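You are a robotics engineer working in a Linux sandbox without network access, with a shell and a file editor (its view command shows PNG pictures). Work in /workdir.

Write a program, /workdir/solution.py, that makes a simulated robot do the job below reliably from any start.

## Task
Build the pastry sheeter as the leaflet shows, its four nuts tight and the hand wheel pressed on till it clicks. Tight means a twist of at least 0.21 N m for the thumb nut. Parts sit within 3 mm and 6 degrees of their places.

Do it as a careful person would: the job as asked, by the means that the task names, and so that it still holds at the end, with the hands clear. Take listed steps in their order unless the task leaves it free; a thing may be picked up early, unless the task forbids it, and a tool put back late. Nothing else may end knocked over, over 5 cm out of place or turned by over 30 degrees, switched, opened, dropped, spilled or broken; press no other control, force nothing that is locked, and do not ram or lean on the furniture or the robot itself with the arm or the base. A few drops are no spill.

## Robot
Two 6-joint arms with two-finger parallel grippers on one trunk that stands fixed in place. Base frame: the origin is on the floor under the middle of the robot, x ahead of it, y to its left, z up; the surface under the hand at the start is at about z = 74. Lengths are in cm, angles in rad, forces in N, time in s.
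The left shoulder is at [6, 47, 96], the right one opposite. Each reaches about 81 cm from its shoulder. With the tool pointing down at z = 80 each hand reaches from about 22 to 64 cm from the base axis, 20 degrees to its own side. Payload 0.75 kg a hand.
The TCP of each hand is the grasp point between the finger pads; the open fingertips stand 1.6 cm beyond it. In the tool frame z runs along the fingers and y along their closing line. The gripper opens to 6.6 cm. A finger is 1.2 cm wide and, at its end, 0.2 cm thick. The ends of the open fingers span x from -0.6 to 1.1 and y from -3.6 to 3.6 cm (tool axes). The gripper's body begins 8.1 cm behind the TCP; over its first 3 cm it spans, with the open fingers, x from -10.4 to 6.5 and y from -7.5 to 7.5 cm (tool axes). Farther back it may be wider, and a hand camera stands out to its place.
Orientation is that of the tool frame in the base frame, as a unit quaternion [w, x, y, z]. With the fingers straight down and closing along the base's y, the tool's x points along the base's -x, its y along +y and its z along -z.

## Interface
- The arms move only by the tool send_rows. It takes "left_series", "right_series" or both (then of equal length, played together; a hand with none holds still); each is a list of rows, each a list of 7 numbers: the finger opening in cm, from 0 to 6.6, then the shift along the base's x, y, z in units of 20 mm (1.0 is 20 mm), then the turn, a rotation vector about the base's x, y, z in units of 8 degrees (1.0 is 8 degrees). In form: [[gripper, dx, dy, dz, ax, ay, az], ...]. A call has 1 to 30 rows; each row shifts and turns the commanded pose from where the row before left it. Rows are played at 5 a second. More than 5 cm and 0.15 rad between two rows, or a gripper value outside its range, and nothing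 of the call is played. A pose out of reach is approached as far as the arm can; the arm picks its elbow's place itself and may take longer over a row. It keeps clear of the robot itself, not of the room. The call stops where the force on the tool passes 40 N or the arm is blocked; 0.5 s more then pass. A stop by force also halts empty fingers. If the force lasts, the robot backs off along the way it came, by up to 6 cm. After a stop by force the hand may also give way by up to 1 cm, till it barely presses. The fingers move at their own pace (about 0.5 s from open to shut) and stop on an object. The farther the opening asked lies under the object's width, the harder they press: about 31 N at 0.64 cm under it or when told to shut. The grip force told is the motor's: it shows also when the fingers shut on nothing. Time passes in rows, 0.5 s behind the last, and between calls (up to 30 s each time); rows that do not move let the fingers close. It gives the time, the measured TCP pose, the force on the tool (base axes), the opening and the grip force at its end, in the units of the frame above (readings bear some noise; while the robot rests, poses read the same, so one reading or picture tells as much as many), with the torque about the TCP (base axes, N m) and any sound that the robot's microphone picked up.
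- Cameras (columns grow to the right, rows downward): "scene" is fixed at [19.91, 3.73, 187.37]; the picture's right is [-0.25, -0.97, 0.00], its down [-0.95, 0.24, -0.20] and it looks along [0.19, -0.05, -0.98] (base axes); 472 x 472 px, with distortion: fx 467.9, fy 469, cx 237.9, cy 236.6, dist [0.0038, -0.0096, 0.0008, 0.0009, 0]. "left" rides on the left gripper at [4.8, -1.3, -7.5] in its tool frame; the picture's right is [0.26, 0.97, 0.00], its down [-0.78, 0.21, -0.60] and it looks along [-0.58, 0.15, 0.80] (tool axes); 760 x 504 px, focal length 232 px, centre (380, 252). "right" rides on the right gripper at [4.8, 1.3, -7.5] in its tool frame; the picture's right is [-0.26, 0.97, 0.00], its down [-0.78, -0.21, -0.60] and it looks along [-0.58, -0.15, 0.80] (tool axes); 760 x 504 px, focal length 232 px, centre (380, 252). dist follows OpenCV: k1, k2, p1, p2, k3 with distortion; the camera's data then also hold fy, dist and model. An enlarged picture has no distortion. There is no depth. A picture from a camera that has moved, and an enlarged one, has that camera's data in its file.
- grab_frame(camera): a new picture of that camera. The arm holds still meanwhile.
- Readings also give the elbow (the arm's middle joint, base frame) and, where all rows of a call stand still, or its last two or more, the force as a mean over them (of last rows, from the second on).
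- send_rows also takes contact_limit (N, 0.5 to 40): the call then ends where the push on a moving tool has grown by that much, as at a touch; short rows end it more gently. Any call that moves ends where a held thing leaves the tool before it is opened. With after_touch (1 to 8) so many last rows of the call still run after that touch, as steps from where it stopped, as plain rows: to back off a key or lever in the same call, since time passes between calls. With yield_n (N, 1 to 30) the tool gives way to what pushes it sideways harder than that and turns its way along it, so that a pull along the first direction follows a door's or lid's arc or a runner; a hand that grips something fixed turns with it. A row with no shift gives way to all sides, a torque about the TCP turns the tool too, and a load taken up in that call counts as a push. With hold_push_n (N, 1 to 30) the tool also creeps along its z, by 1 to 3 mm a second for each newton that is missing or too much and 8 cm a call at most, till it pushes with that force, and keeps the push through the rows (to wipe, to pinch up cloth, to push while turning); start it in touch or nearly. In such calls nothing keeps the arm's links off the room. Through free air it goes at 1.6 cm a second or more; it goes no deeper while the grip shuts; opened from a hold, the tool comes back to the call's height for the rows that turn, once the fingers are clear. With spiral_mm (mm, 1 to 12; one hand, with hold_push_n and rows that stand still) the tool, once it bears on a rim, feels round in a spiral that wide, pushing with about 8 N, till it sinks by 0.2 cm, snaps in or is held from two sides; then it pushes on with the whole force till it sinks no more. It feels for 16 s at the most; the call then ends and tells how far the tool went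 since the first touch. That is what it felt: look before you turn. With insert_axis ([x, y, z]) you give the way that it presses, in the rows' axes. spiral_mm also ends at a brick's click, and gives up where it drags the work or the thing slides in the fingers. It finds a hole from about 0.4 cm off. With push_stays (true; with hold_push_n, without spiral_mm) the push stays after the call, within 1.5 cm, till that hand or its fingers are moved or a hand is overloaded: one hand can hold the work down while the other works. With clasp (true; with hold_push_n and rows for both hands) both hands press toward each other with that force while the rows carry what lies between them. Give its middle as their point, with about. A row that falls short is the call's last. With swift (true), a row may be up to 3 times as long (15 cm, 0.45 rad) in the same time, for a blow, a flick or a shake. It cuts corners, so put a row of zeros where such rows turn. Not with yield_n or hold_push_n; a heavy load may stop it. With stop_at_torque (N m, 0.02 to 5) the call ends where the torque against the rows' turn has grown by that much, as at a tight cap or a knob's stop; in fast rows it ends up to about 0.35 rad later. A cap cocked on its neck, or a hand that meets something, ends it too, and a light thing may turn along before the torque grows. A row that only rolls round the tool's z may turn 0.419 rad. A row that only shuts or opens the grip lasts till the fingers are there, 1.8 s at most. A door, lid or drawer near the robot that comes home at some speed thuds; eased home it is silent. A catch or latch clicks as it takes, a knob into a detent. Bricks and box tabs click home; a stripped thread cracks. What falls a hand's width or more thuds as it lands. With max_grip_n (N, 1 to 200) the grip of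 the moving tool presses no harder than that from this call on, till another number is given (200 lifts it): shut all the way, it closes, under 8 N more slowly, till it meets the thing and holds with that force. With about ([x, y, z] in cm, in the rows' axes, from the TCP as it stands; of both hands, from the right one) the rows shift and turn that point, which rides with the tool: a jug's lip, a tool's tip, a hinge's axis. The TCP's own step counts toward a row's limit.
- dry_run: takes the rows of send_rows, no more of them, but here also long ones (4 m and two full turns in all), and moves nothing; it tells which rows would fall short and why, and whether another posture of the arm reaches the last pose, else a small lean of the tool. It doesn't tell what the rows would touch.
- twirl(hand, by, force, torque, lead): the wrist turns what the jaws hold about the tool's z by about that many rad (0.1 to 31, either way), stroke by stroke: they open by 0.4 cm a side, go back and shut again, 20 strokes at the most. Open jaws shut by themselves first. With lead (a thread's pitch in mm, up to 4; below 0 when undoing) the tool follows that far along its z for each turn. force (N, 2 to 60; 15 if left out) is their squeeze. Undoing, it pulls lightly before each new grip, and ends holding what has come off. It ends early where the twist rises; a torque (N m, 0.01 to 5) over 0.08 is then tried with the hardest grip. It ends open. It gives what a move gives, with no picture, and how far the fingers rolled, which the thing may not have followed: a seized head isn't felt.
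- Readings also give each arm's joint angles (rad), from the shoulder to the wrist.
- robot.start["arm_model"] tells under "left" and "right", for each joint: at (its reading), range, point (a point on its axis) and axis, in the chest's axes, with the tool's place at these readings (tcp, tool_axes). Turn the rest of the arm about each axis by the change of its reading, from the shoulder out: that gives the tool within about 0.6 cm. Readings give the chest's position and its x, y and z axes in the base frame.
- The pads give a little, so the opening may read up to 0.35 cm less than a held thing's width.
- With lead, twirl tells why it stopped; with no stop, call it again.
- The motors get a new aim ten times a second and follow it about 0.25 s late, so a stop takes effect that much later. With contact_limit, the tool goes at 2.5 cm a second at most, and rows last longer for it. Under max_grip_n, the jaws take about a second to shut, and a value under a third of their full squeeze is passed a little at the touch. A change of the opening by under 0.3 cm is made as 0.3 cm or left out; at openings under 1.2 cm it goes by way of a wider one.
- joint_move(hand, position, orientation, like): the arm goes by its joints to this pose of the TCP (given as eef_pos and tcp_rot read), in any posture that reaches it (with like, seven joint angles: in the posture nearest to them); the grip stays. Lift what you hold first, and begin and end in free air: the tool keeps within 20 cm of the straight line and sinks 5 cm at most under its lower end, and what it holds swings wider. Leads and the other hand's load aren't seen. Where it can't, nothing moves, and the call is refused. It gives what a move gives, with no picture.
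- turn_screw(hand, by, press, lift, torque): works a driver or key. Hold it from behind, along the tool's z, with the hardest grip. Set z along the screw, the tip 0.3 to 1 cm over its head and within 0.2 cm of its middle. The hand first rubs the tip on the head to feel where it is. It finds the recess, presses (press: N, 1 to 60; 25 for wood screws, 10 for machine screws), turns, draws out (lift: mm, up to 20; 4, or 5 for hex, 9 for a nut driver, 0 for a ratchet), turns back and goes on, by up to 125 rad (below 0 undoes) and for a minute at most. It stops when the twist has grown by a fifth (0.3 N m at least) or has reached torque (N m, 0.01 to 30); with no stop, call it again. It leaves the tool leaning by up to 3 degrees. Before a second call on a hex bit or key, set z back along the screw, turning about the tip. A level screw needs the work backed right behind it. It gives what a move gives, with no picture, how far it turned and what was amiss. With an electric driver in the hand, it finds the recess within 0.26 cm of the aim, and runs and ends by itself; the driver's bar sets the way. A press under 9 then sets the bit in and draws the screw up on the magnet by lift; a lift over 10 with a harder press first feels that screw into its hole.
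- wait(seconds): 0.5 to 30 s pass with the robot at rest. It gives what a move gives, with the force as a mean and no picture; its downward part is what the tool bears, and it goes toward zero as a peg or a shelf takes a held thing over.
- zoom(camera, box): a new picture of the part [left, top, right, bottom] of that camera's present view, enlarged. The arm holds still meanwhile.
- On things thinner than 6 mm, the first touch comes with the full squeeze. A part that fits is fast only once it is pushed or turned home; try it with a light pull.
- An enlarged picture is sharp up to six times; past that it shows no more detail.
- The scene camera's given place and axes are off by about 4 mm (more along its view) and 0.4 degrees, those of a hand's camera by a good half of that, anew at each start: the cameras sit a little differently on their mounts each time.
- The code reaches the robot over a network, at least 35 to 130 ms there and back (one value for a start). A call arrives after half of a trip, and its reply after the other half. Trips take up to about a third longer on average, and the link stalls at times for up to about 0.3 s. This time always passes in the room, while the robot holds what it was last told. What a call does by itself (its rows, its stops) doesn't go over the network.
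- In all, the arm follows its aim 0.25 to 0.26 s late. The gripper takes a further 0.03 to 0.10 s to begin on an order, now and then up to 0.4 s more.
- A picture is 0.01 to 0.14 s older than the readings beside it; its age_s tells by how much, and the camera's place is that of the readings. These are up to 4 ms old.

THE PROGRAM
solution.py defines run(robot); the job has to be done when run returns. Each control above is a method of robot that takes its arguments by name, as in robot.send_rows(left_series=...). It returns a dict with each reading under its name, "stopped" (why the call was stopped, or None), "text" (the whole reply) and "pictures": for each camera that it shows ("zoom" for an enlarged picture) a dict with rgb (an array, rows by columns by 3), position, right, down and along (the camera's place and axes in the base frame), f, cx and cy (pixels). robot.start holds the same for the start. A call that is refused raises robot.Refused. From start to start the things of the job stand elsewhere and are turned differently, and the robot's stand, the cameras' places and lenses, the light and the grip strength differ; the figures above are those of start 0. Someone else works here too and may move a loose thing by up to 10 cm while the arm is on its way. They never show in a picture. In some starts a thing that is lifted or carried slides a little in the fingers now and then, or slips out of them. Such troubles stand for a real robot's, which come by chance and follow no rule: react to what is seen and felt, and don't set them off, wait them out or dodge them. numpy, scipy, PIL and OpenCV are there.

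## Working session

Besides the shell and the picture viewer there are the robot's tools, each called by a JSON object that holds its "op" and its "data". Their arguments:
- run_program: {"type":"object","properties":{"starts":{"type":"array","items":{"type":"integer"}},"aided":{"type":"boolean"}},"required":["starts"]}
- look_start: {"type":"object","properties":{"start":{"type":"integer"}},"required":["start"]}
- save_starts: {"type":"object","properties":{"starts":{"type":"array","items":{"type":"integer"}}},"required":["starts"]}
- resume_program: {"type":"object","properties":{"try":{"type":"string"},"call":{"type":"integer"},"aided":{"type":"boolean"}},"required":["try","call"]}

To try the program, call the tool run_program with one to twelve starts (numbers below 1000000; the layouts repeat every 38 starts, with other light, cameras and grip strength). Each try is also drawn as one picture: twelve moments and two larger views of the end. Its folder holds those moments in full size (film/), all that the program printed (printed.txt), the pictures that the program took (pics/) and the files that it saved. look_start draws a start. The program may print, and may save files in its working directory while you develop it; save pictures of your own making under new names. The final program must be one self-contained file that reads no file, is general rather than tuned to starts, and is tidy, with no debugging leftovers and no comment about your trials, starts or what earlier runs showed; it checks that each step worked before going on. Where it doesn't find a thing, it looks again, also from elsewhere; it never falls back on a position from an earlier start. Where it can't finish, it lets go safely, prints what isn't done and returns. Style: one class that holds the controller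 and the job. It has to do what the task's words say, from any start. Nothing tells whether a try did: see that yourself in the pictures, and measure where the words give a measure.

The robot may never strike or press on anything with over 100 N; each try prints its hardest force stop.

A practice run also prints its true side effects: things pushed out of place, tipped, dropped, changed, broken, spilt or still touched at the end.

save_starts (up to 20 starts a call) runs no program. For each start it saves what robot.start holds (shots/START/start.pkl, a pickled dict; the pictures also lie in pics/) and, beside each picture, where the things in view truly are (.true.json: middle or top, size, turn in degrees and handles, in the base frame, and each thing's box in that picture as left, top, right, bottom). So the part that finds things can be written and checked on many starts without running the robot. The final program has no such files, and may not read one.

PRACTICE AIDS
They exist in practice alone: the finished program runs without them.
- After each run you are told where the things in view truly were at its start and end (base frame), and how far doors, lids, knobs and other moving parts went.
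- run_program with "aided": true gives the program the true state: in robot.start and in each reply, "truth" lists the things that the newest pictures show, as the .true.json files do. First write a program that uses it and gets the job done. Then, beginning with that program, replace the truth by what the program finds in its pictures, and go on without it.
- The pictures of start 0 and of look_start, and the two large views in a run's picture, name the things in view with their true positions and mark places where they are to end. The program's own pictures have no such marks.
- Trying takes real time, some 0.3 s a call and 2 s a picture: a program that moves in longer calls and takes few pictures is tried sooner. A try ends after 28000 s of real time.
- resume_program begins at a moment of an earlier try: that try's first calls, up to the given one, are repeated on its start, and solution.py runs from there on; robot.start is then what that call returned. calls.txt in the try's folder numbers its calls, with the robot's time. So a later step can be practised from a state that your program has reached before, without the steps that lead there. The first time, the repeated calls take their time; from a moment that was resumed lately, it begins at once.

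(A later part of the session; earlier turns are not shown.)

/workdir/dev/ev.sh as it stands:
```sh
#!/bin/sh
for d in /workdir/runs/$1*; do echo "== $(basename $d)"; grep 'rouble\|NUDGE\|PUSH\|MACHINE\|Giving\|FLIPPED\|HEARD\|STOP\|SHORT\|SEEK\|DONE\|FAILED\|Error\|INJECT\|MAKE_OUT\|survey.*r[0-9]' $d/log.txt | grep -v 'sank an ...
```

{"op": "run_program", "data": {"starts": [37,2,3,6]}}

```text
start 37: the program ran to its end; ended at 1468 s after 576 calls; force stops 0; side effects: sh drive is still touched; picture: runs/050_start37/film.png
truly, at the start (base frame, cm): sheeter base middle [41.0, 5.9, 81.1], turned -96.0 degrees; black bearing block middle [26.2, -12.7, 76.1], turned -87.0 degrees; black bearing block middle [70.2, -28.6, 76.1], turned -104.0 degrees; red bearing block middle [28.4, -19.6, 76.2], turned -124.0 degrees; red bearing block middle [26.9, -27.9, 76.2], turned -93.0 degrees; white bearing block middle [25.8, -32.7, 75.2], turned -95.0 degrees; white bearing block middle [37.2, -32.4, 75.2], turned -88.0 degrees; long-axle roller middle [24.6, 32.0, 77.0], turned 176.0 degrees; short-axle roller middle [32.3, 33.0, 77.0], turned 176.0 degrees; steel dough bed middle [43.8, 31.0, 75.4], turned -94.0 degrees; yellow dough guide middle [53.2, -10.9, 74.9], turned 5.0 degrees; steel dough bed middle [52.7, 30.3, 75.4], turned -94.0 degrees; yellow dough guide middle [56.1, -37.7, 74.9], turned -73.0 degrees; bridge plate middle [43.3, -19.0, 75.5], turned -103.0 degrees; thumb nut middle [24.9, 13.5, 74.7], turned -1.0 degrees; thumb nut middle [54.6, 15.4, 74.7], turned 174.0 degrees
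truly, at the end (base frame, cm): sheeter base middle [41.0, 5.9, 81.1], turned -96.0 degrees; black bearing block middle [40.1, -2.8, 77.5], turned 84.0 degrees; black bearing block middle [41.9, 14.7, 77.5], turned -96.0 degrees; red bearing block middle [28.4, -19.6, 76.2], turned -124.0 degrees; red bearing block middle [26.9, -27.9, 76.2], turned -93.0 degrees; white bearing block middle [25.8, -32.7, 75.2], turned -95.0 degrees; white bearing block middle [37.2, -32.4, 75.2], turned -88.0 degrees; long-axle roller middle [18.7, 29.9, 75.8], turned -180.0 degrees; short-axle roller middle [33.9, 32.6, 77.0], turned -7.0 degrees; steel dough bed middle [46.4, 5.3, 81.2], turned 84.0 degrees; yellow dough guide middle [34.8, 0.6, 82.4], turned -96.0 degrees; steel dough bed middle [35.5, 6.5, 81.2], turned -97.0 degrees; yellow dough guide middle [36.1, 12.5, 82.4], turned -96.0 degrees; bridge plate middle [43.3, -19.0, 75.5], turned -103.0 degrees; thumb nut middle [24.9, 13.5, 74.7], turned -1.0 degrees; thumb nut middle [54.6, 15.4, 74.7], turned 174.0 degrees

start 2: the program ran to its end; ended at 1187 s after 759 calls; force stops 2, the hardest at 40 N; side effects: none; picture: runs/050_start2/film.png
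truly, at the start (base frame, cm): sheeter base middle [42.0, -7.5, 81.1], turned -90.0 degrees; black bearing block middle [56.8, -33.7, 76.1], turned 87.0 degrees; black bearing block middle [30.3, -28.5, 76.1], turned 90.0 degrees; red bearing block middle [28.8, -32.4, 76.2], turned -97.0 degrees; red bearing block middle [30.4, -36.8, 76.2], turned -96.0 degrees; white bearing block middle [28.8, -43.4, 75.2], turned -98.0 degrees; white bearing block middle [29.2, -48.4, 75.2], turned -86.0 degrees; long-axle roller middle [27.3, 16.2, 77.0], turned -172.0 degrees; short-axle roller middle [34.7, 18.8, 77.0], turned -172.0 degrees; steel dough bed middle [47.0, 20.7, 75.4], turned -85.0 degrees; yellow dough guide middle [56.9, 6.8, 74.9], turned 149.0 degrees; steel dough bed middle [56.0, 21.4, 75.4], turned -85.0 degrees; yellow dough guide middle [58.5, -10.1, 74.9], turned 21.0 degrees; bridge plate middle [41.6, -36.5, 75.5], turned -90.0 degrees; thumb nut middle [43.0, 8.7, 74.7], turned 109.0 degrees; thumb nut middle [24.4, -6.4, 74.7], turned -180.0 degrees
truly, at the end (base frame, cm): sheeter base middle [42.0, -7.5, 81.1], turned -90.0 degrees; black bearing block middle [42.0, 1.4, 77.5], turned 90.0 degrees; black bearing block middle [42.1, -16.3, 77.5], turned 90.0 degrees; red bearing block middle [42.1, -16.3, 81.8], turned 90.0 degrees; red bearing block middle [42.0, 1.4, 81.8], turned -90.0 degrees; white bearing block middle [42.0, 1.4, 85.2], turned 90.0 degrees; white bearing block middle [42.1, -16.3, 85.2], turned 90.0 degrees; long-axle roller middle [42.0, -8.9, 79.6], turned 0.0 degrees; short-axle roller middle [42.1, -7.4, 84.0], turned 0.0 degrees; steel dough bed middle [36.6, -7.5, 81.2], turned 90.0 degrees; yellow dough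 guide middle [36.6, -1.4, 82.4], turned -90.0 degrees; steel dough bed middle [47.5, -7.5, 81.2], turned -90.0 degrees; yellow dough guide middle [36.4, -13.6, 82.4], turned 90.0 degrees; bridge plate middle [42.0, -7.5, 87.9], turned 90.0 degrees; thumb nut middle [44.8, 1.3, 88.5], turned -167.0 degrees; thumb nut middle [39.2, 1.3, 88.5], turned 54.0 degrees

start 3: the program ran to its end; ended at 2213 s after 1082 calls; force stops 4, the hardest at 52 N; side effects: sh low1 is still touched; picture: runs/050_start3/film.png
truly, at the start (base frame, cm): sheeter base middle [42.0, 2.5, 81.1], turned -90.0 degrees; black bearing block middle [29.6, -15.3, 76.1], turned 43.0 degrees; black bearing block middle [62.7, -16.2, 76.1], turned 131.0 degrees; red bearing block middle [25.5, -23.8, 76.2], turned -90.0 degrees; red bearing block middle [27.9, -28.0, 76.2], turned -90.0 degrees; white bearing block middle [31.4, -37.4, 75.2], turned -95.0 degrees; white bearing block middle [26.8, -2.2, 75.2], turned 98.0 degrees; long-axle roller middle [27.0, 31.8, 77.0], turned 179.0 degrees; short-axle roller middle [34.7, 33.2, 77.0], turned 179.0 degrees; steel dough bed middle [45.5, 29.7, 75.4], turned -91.0 degrees; yellow dough guide middle [58.8, 3.3, 74.9], turned 175.0 degrees; steel dough bed middle [54.5, 29.6, 75.4], turned -91.0 degrees; yellow dough guide middle [62.4, -27.5, 74.9], turned -173.0 degrees; bridge plate middle [41.7, -28.7, 75.5], turned 92.0 degrees; thumb nut middle [33.6, 18.0, 74.7], turned -55.0 degrees; thumb nut middle [24.3, 8.3, 74.7], turned -50.0 degrees
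truly, at the end (base frame, cm): sheeter base middle [42.0, 2.5, 81.1], turned -90.0 degrees; black bearing block middle [42.0, -6.3, 77.5], turned -90.0 degrees; black bearing block middle [28.1, 10.9, 79.1], turned 179.0 degrees; red bearing block middle [25.5, -23.8, 76.2], turned -90.0 degrees; red bearing block middle [27.9, -28.0, 76.2], turned -90.0 degrees; white bearing block middle [31.4, -37.4, 75.2], turned -95.0 degrees; white bearing block middle [26.8, -2.2, 75.2], turned 98.0 degrees; long-axle roller middle [27.0, 31.8, 77.0], turned 179.0 degrees; short-axle roller middle [34.7, 33.2, 77.0], turned 179.0 degrees; steel dough bed middle [36.6, 2.5, 81.2], turned -90.0 degrees; yellow dough guide middle [58.8, 3.3, 74.9], turned 175.0 degrees; steel dough bed middle [47.5, 2.5, 81.2], turned -90.0 degrees; yellow dough guide middle [36.4, -3.6, 82.4], turned 89.0 degrees; bridge plate middle [41.7, -28.7, 75.5], turned 92.0 degrees; thumb nut middle [33.6, 18.0, 74.7], turned -55.0 degrees; thumb nut middle [24.3, 8.3, 74.7], turned -50.0 degrees

start 6: the program ran to its end; ended at 1093 s after 761 calls; force stops 0; side effects: none; picture: runs/050_start6/film.png
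truly, at the start (base frame, cm): sheeter base middle [42.0, 2.5, 81.1], turned -90.0 degrees; black bearing block middle [25.5, -12.1, 76.1], turned -89.0 degrees; black bearing block middle [28.1, -21.1, 76.1], turned -91.0 degrees; red bearing block middle [50.6, -17.2, 76.2], turned -13.0 degrees; red bearing block middle [27.5, -28.7, 76.2], turned -112.0 degrees; white bearing block middle [50.7, -37.0, 75.2], turned -97.0 degrees; white bearing block middle [25.6, -35.8, 75.2], turned -79.0 degrees; long-axle roller middle [26.5, 26.6, 77.0], turned 177.0 degrees; short-axle roller middle [34.1, 27.8, 77.0], turned 177.0 degrees; steel dough bed middle [44.5, 33.4, 75.4], turned -104.0 degrees; yellow dough guide middle [56.1, 17.4, 74.9], turned -38.0 degrees; steel dough bed middle [53.3, 31.3, 75.4], turned -104.0 degrees; yellow dough guide middle [60.1, -18.6, 74.9], turned -49.0 degrees; bridge plate middle [40.1, -26.3, 75.5], turned -90.0 degrees; thumb nut middle [57.9, 0.5, 74.7], turned -154.0 degrees; thumb nut middle [28.8, 9.4, 74.7], turned -139.0 degrees
truly, at the end (base frame, cm): sheeter base middle [42.0, 2.5, 81.1], turned -90.0 degrees; black bearing block middle [42.1, -6.4, 77.5], turned -90.0 degrees; black bearing block middle [42.0, 11.4, 77.5], turned 90.0 degrees; red bearing block middle [42.0, 11.4, 81.8], turned -90.0 degrees; red bearing block middle [42.1, -6.3, 81.8], turned 90.0 degrees; white bearing block middle [42.1, -6.3, 85.2], turned -90.0 degrees; white bearing block middle [42.0, 11.2, 85.2], turned 90.0 degrees; long-axle roller middle [42.0, 1.3, 79.6], turned -179.0 degrees; short-axle roller middle [42.0, 2.4, 84.0], turned 0.0 degrees; steel dough bed middle [36.5, 2.5, 81.2], turned 90.0 degrees; yellow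 dough guide middle [36.6, -3.5, 82.4], turned -90.0 degrees; steel dough bed middle [47.5, 2.5, 81.2], turned -90.0 degrees; yellow dough guide middle [36.5, 8.5, 82.4], turned -90.0 degrees; bridge plate middle [42.1, 2.4, 87.9], turned 90.0 degrees; thumb nut middle [44.8, 11.3, 88.5], turned 177.0 degrees; thumb nut middle [39.2, 11.3, 88.5], turned 146.0 degrees
```

```bash
cd /workdir && dev/ev.sh $(ls runs | tail -1 | cut -c1-3) 120 45 | grep -v ' SEEK \['
```

```text
== 050_start2
Trouble: the dough guide is not where it was
74 m2 survey dogu(59,-0)r0
135 m4 INJECT dough bed [38. -6. 17.] base [-2. -4. 17.]
151 m4 survey dobe(27,33)?5r0
154 MAKE_OUT dough bed r9 sc 0.38= n 255 at [26.7 34.4 76.3] up 8/83 3s
158 MAKE_OUT dough bed r9 sc 0.71 n 277 at [39.8 -5.8 79.4] up 34/56 3s
161 MAKE_OUT dough bed r3 sc 0.90= n 156 at [39.6 -5.9 79.6] up 35/125 1s
188 MAKE_OUT dough gui r3 sc 0.87= n 151 at [58.7 -0.4 73.9] up 0/90 1s
STOP 206 row 2 (left hand): the force on the tool passed its limit at 40 N (the readings are from 
407 m12 INJECT red block [ 32. -36. 23.] base [ 29. -10. 23.]
422 m12 survey rebl(26,-33)r90
425 MAKE_OUT red block r3 sc 0.73= n 108 at [ 25.9 -33.3 74.9] up 90/90 1s
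STOP 469 row 2 (left hand): the force on the tool passed its limit at 40 N (the readings are from 
488 m16 INJECT short-axle roller [35. 16. 26.] base [-23. -6. 26.]
503 m16 survey shro(39,20)?2r0
506 MAKE_OUT short-axl r3 sc 0.68= n 186 at [39.1 19.8 76.2] up 2/92 1s
HEARD 642 heard: snap
759 m27 DONE cpu 162
== 050_start3
Trouble: the dough guide is out of reach
167 m4 survey dogu(60,5)r0
170 MAKE_OUT dough gui r3 sc 0.72= n 150 at [59. 3. 73.8] up 0/90 1s
Trouble: the dough guide is out of reach
183 m5 survey dogu(60,5)r0
186 MAKE_OUT dough gui r3 sc 0.61= n 150 at [58.9 3. 73.7] up 0/90 1s
Trouble: the dough guide is out of reach
200 m5 survey dogu(60,5)r0
203 MAKE_OUT dough gui r3 sc 0.53= n 150 at [59. 3. 73.8] up 0/90 1s
Trouble: the dough guide is out of reach
216 m6 survey dogu(60,5)r0
219 MAKE_OUT dough gui r3 sc 0.43= n 150 at [59. 3. 73.8] up 0/90 1s
Trouble: the dough guide is not where it was
232 m6 survey dogu(60,5)r0
235 MAKE_OUT dough gui r3 sc 0.41= n 150 at [59. 3. 73.8] up 0/90 1s
Trouble: the dough guide is not where it was
248 m6 survey dogu(60,5)r0
251 MAKE_OUT dough gui r3 sc 0.42= n 150 at [59. 3. 73.7] up 0/90 1s
Trouble: the dough guide is not where it was
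264 m7 survey dogu(60,5)?2r0
267 MAKE_OUT dough gui r3 sc 0.43= n 150 at [59. 3. 73.8] up 0/90 1s
Trouble: the dough guide is not where it was
281 m7 survey dogu(60,5)?4r0
283 MAKE_OUT dough gui r9 sc 0.44 n 134 at [59.1 2.9 73.3] up 7/96 4s
285 MAKE_OUT dough gui r9 sc 0.41 n 150 at [59. 3.2 73.7] up 1/89 4s
287 MAKE_OUT dough gui r9 sc 0.40 n 150 at [59.1 3. 73.4] up 3/93 4s
291 MAKE_OUT dough gui r9 sc 0.27 n 112 at [ 60. -16.1 78.3] up 22/94 4s
295 MAKE_OUT dough gui r9 sc 0.35 n 106 at [47.7 27.9 75.8] up 97/90 4s
299 MAKE_OUT dough gui r9 sc 0.10 n 109 at [36.7 8.5 81.4] up 0/90 4s
304 MAKE_OUT dough gui r9 sc 0.35 n 72 at [44.9 -6.2 88.2] up 40/129 4s
308 MAKE_OUT dough gui r9 sc 0.37 n 126 at [34.6 25.2 75.4] up 93/94 4s
312 MAKE_OUT dough gui r9 sc 0.35 n 85 at [ 60.5 -17. 76.9] up 91/44 4s
314 MAKE_OUT dough gui r9 sc 0.30 n 126 at [ 37.3 -25.8 75.4] up 84/90 4s
318 MAKE_OUT dough gui r9 sc 0.34 n 103 at [48.2 34.8 74.5] up 86/91 4s
322 MAKE_OUT dough gui r9 sc 0.32 n 114 at [28.6 -3.3 75.8] up 122/66 4s
326 MAKE_OUT dough gui r9 sc 0.32 n 91 at [26.5 -1.3 76.6] up 119/89 4s
330 MAKE_OUT dough gui r9 sc 0.34 n 149 at [44.3 34.9 76. ] up 86/85 4s
332 MAKE_OUT dough gui r9 sc 0.44 n 115 at [30.8 25.1 74. ] up 88/90 4s
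336 MAKE_OUT dough gui r9 sc 0.20 n 135 at [ 49.5 -41.5 74.7] up 85/90 4s
338 MAKE_OUT dough gui r9 sc 0.36 n 115 at [ 29.7 -27.1 79.7] up 88/88 4s
340 MAKE_OUT dough gui r9 sc 0.29 n 69 at [ 32.5 -38.5 78.3] up 88/92 4s
346 MAKE_OUT dough gui r9 sc 0.35 n 125 at [26. 38. 79.5] up 72/86 4s
350 MAKE_OUT dough gui r9 sc 0.45 n 135 at [49.1 49. 75.8] up 91/90 4s
352 MAKE_OUT dough gui r9 sc 0.44 n 131 at [34.3 49. 75.8] up 91/90 4s
358 MAKE_OUT dough gui r9 sc 0.22 n 122 at [ 30.3 -42.1 74.9] up 86/73 4s
== 050_start37
176 MAKE_OUT dough gui r3 sc 0.80= n 139 at [26.6 -0.2 73.9] up 1/90 1s
305 m8 INJECT long-axle roller [30. 30. 22.] base [-22. -14. 22.]
321 m8 survey loro(27,44)?7r0
325 MAKE_OUT long-axle r9 sc 0.36= n 209 at [27.7 45. 77.2] up 1/91 8s
329 MAKE_OUT long-axle r9 sc 0.33 n 106 at [39.3 33.3 73.9] up 5/95 8s
333 MAKE_OUT long-axle r9 sc 0.37= n 136 at [27.6 44.1 77.1] up 1/89 8s
337 MAKE_OUT long-axle r9 sc 0.27 n 143 at [21.4 29. 76.3] up 11/98 8s
339 MAKE_OUT long-axle r9 sc 0.35 n 148 at [41.6 26.8 77.8] up 19/107 8s
341 MAKE_OUT long-axle r9 sc 0.31 n 129 at [32.6 26.9 79.6] up 32/91 8s
345 MAKE_OUT long-axle r9 sc 0.34 n 220 at [27.7 46. 74.6] up 9/99 8s
349 MAKE_OUT long-axle r9 sc 0.13 n 146 at [35.3 47.6 72.9] up 14/104 8s
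351 MAKE_OUT long-axle r9 sc 0.18 n 139 at [18.1 3.8 74.9] up 3/87 8s
353 MAKE_OUT long-axle r9 sc 0.22 n 122 at [43.9 -4.1 87.7] up 50/68 8s
357 MAKE_OUT long-axle r9 sc 0.28 n 144 at [64. 41.6 74.2] up 8/98 7s
359 MAKE_OUT long-axle r9 sc 0.39 n 174 at [55.3 12.4 76.9] up 48/83 7s
361 MAKE_OUT long-axle r9 sc 0.10 n 158 at [51.5 47.6 73. ] up 2/88 8s
363 MAKE_OUT long-axle r9 sc 0.19 n 119 at [66.4 8.2 74.3] up 17/107 8s
367 MAKE_OUT long-axle r9 sc 0.18 n 131 at [ 17.9 -12.5 72.5] up 2/92 8s
369 MAKE_OUT long-axle r9 sc 0.23 n 161 at [41.5 -3.4 87. ] up 6/96 8s
371 MAKE_OUT long-axle r9 sc 0.50 n 172 at [65.3 -7.5 75.4] up 9/82 8s
Trouble: the long-axle roller is out of reach
383 m14 survey loro(62,8)?7r0
385 MAKE_OUT long-axle r9 sc 0.35 n 195 at [66.9 14.3 75.4] up 6/84 8s
387 MAKE_OUT long-axle r9 sc 0.27 n 110 at [37.5 35.4 76.2] up 41/92 8s
391 MAKE_OUT long-axle r9 sc 0.34 n 116 at [33.7 40.2 80. ] up 37/68 8s
395 MAKE_OUT long-axle r9 sc 0.26 n 146 at [21.5 29.1 76.1] up 9/94 8s
397 MAKE_OUT long-axle r9 sc 0.34 n 143 at [40.3 27. 77.9] up 20/102 8s
399 MAKE_OUT long-axle r9 sc 0.26 n 170 at [41. 25.2 78.3] up 42/75 8s
403 MAKE_OUT long-axle r9 sc 0.33 n 217 at [27.6 45.9 74.3] up 10/100 8s
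407 MAKE_OUT long-axle r9 sc 0.25 n 136 at [39.8 41.9 74.5] up 1/91 8s
409 MAKE_OUT long-axle r9 sc 0.15 n 161 at [18.3 3.2 73.7] up 10/100 8s
411 MAKE_OUT long-axle r9 sc 0.22 n 130 at [43.5 -4.3 88. ] up 50/72 8s
415 MAKE_OUT long-axle r9 sc 0.34 n 154 at [64.5 41.6 73.1] up 3/87 8s
417 MAKE_OUT long-axle r9 sc 0.43 n 173 at [54.8 12.6 76.8] up 48/90 8s
419 MAKE_OUT long-axle r9 sc 0.23 n 122 at [52.3 41.9 75. ] up 0/90 8s
421 MAKE_OUT long-axle r9 sc 0.41= n 153 at [63.6 7.7 75.9] up 2/92 8s
425 MAKE_OUT long-axle r9 sc 0.23 n 141 at [ 18. -11. 72.7] up 8/98 8s
427 MAKE_OUT long-axle r9 sc 0.24 n 173 at [41.5 -3.4 87. ] up 5/95 8s
429 MAKE_OUT long-axle r9 sc 0.44 n 149 at [ 64.4 -14.1 73.8] up 3/93 8s
431 MAKE_OUT long-axle r9 sc 0.22 n 147 at [ 27.7 -29. 79.1] up 48/89 8s
433 MAKE_OUT long-axle r9 sc 0.20 n 203 at [ 45.1 -22.3 75.5] up 5/95 8s
435 MAKE_OUT long-axle r9 sc 0.11 n 130 at [ 53.9 -29.1 76.7] up 50/76 7s
439 MAKE_OUT long-axle r9 sc 0.23 n 218 at [ 27.4 -33.3 76.2] up 1/89 8s
443 MAKE_OUT long-axle r9 sc 0.23 n 147 at [ 33.7 -44.7 73.8] up 3/93 7s
== 050_start6
154 m4 INJECT dough guide [56. 17. 14.] base [-15. 14. 14.]
170 m4 survey dogu(56,17)r0
174 MAKE_OUT dough gui r3 sc 0.82= n 127 at [56.4 17.3 73.9] up 1/91 1s
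591 m17 INJECT hand wheel [ 45. -15. 8.] base [18. 3. 8.]
607 m18 survey hawh(40,-12)r0
611 MAKE_OUT hand whee r3 sc 0.55= n 142 at [ 40.1 -12.3 73.9] up 1/89 3s
HEARD 642 heard: snap
761 m24 DONE cpu 113
```

```bash
cd /workdir && wc -l src/*.py && ls runs | tail -8 && ls runs/050_start3 | head -50 && tail -60 runs/050_start3/log.txt | cut -c1-220
```

```text
   297 src/a_geometry.py
   183 src/b_sheeter.py
   400 src/c_vision.py
   244 src/d_planning.py
   219 src/e_motion.py
   328 src/f_looking.py
    93 src/g_choosing.py
   497 src/h_job.py
  2261 total
049_start33
049_start34
049_start35
049_start36
050_start2
050_start3
050_start37
050_start6
calls.txt
film
film.png
log.txt
moves.pkl
ov
pics
printed.txt
scene_0016.pkl
scene_0064.pkl
scene_0167.pkl
scene_0183.pkl
scene_0200.pkl
scene_0216.pkl
scene_0232.pkl
scene_0248.pkl
scene_0264.pkl
scene_0281.pkl
scene_0447.pkl
scene_0461.pkl
scene_0627.pkl
scene_0641.pkl
scene_0807.pkl
scene_0821.pkl
scene_0999.pkl
scene_1013.pkl
solution.py
state_0064_s0.pkl
state_0064_surveyed.pkl
state_0094_s1.pkl
state_0123_s2.pkl
state_0147_s3.pkl
state_0167_rec.pkl
state_0167_s3.pkl
state_0183_rec.pkl
state_0183_s3.pkl
state_0200_rec.pkl
state_0200_s3.pkl
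state_0216_rec.pkl
state_0216_s3.pkl
state_0232_rec.pkl
state_0232_s3.pkl
state_0248_rec.pkl
state_0248_s3.pkl
state_0264_rec.pkl
state_0264_s3.pkl
state_0281_rec.pkl
state_0281_s3.pkl
state_0461_rec.pkl
state_0461_s3.pkl
    1056 slide [-1.1 -0.9 -1.7] F[-22. -11.   5.] d54.3
    1057 settle 1 mm[ 1.2 -0.4 -0.9] deg[-0.   0.3  0. ]
    1058 shut 1.96
    1059 slide [-0.2 -0.5 -3.8] F[-1. -1. -9.] d54.3
    1060 feel black blo sc 0.75 n 129 mm[0.2 0.1 0.1] deg[2.  0.1 0.2]
1060 m38 plan black block 1s cost 8.3 right -0.1/-30 via [28. 11. 74.] table
    1064 feel black blo sc 0.78 n 126 mm[-1.1 -1.  -3.3] deg[-1.8  2.   0.3]
    1065 slide [ 0.1 -0.8 -0.4] F[ -8. -20.   4.] d52.8
    1066 slide [-0.   0.5  0.5] F[ -4. -12.   4.] d52.8
1068 m38 plan black block 1s cost 3.8 left +0.0/+10 
    1074 sight black blo sc 0.69 n 228 mm[ 1.2  0.2 -1.9] deg[ 1.2 -0.6 -1.5]
    1075 slide [-0.4  0.2 -0.7] F[ 3. -2.  6.] d39.5
    1076 sight black blo sc 0.67 n 225 mm[-0.7 -0.8  0.9] deg[-1.2  0.8  0.1]
    1077 settle 1 mm[-0.2 -0.3  0.9] deg[ 0.2 -0.2  0.2]
    1078 slide [-0.1 -0.5  0.1] F[ 1. -1.  6.] d39.8
    1079 settle 1 mm[-0.1  0.1  0.5] deg[-0.1  0.1 -0. ]
    1080 shut 1.93
    1081 slide [0.4 1.1 0.1] F[ -0.   0. -12.] d40.0
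    1082 feel black blo sc 0.66 n 163 mm[0.2 0.2 0.1] deg[-0.3 -0.1  0.2]
1082 m38 plan black block 0s cost 2.9 left +0.0/+10 
FAILED time cap
1082 m38 FAILED seat black block KeyError('cap')
Traceback (most recent call last):
  File "solution.py", line 24, in run
    try: s.persist(s.mount,seat)
         ~~~~~~~~~^^^^^^^^^^^^^^
  File "/workdir/dev/job.py", line 2210, in persist
    return step(*arguments)
  File "/workdir/dev/wrap.py", line 104, in mount
    save(s,'s%d'%[x is seat for x in SEATS].index(True)); return super().mount(seat)
                                                                 ~~~~~~~~~~~~~^^^^^^
  File "/workdir/dev/job.py", line 2096, in mount
    self.insert(plan.hand, seat)
    ~~~~~~~~~~~^^^^^^^^^^^^^^^^^
  File "/workdir/dev/job.py", line 1989, in insert
    tool, fall = self.line_up(hand, seat)
                 ~~~~~~~~~~~~^^^^^^^^^^^^
  File "/workdir/dev/job.py", line 1943, in line_up
    self.travel(hand, lifted(way.pose @ hand.grasp.pose @ shift(0, way.aside, 0), seat.entry + 1.5, place.way))
    ~~~~~~~~~~~^^^^^^^^^^^^^^^^^^^^^^^^^^^^^^^^^^^^^^^^^^^^^^^^^^^^^^^^^^^^^^^^^^^^^^^^^^^^^^^^^^^^^^^^^^^^^^^^
  File "/workdir/dev/job.py", line 1314, in travel
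    self.follow(hand, leg, 3.5 if hand.part else 4.5)
    ~~~~~~~~~~~^^^^^^^^^^^^^^^^^^^^^^^^^^^^^^^^^^^^^^
  File "/workdir/dev/job.py", line 1230, in follow
    self.send(hand, aims[1:] + [aims[-1]])
    ~~~~~~~~~^^^^^^^^^^^^^^^^^^^^^^^^^^^^^
  File "solution.py", line 17, in send
    super().send(hand,aims,**k)
    ~~~~~~~~~~~~^^^^^^^^^^^^^^^
  File "/workdir/dev/wrap.py", line 63, in send
    try: super().send(hand,aims,**k)
         ~~~~~~~~~~~~^^^^^^^^^^^^^^^
  File "/workdir/dev/job.py", line 1179, in send
    self.reading = self.robot.send_rows(**{hand.side + "_series": rows}, **options)
                   ~~~~~~~~~~~~~~~~~~~~^^^^^^^^^^^^^^^^^^^^^^^^^^^^^^^^^^^^^^^^^^^^
  File "/workdir/dev/wrap.py", line 11, in g
    if time.time()-T0>60*CAP[0]: print('FAILED time cap'); raise KeyError('cap')
                                                           ^^^^^^^^^^^^^^^^^^^^^
KeyError: 'cap'
1082 m38 FAILED cpu 725
```

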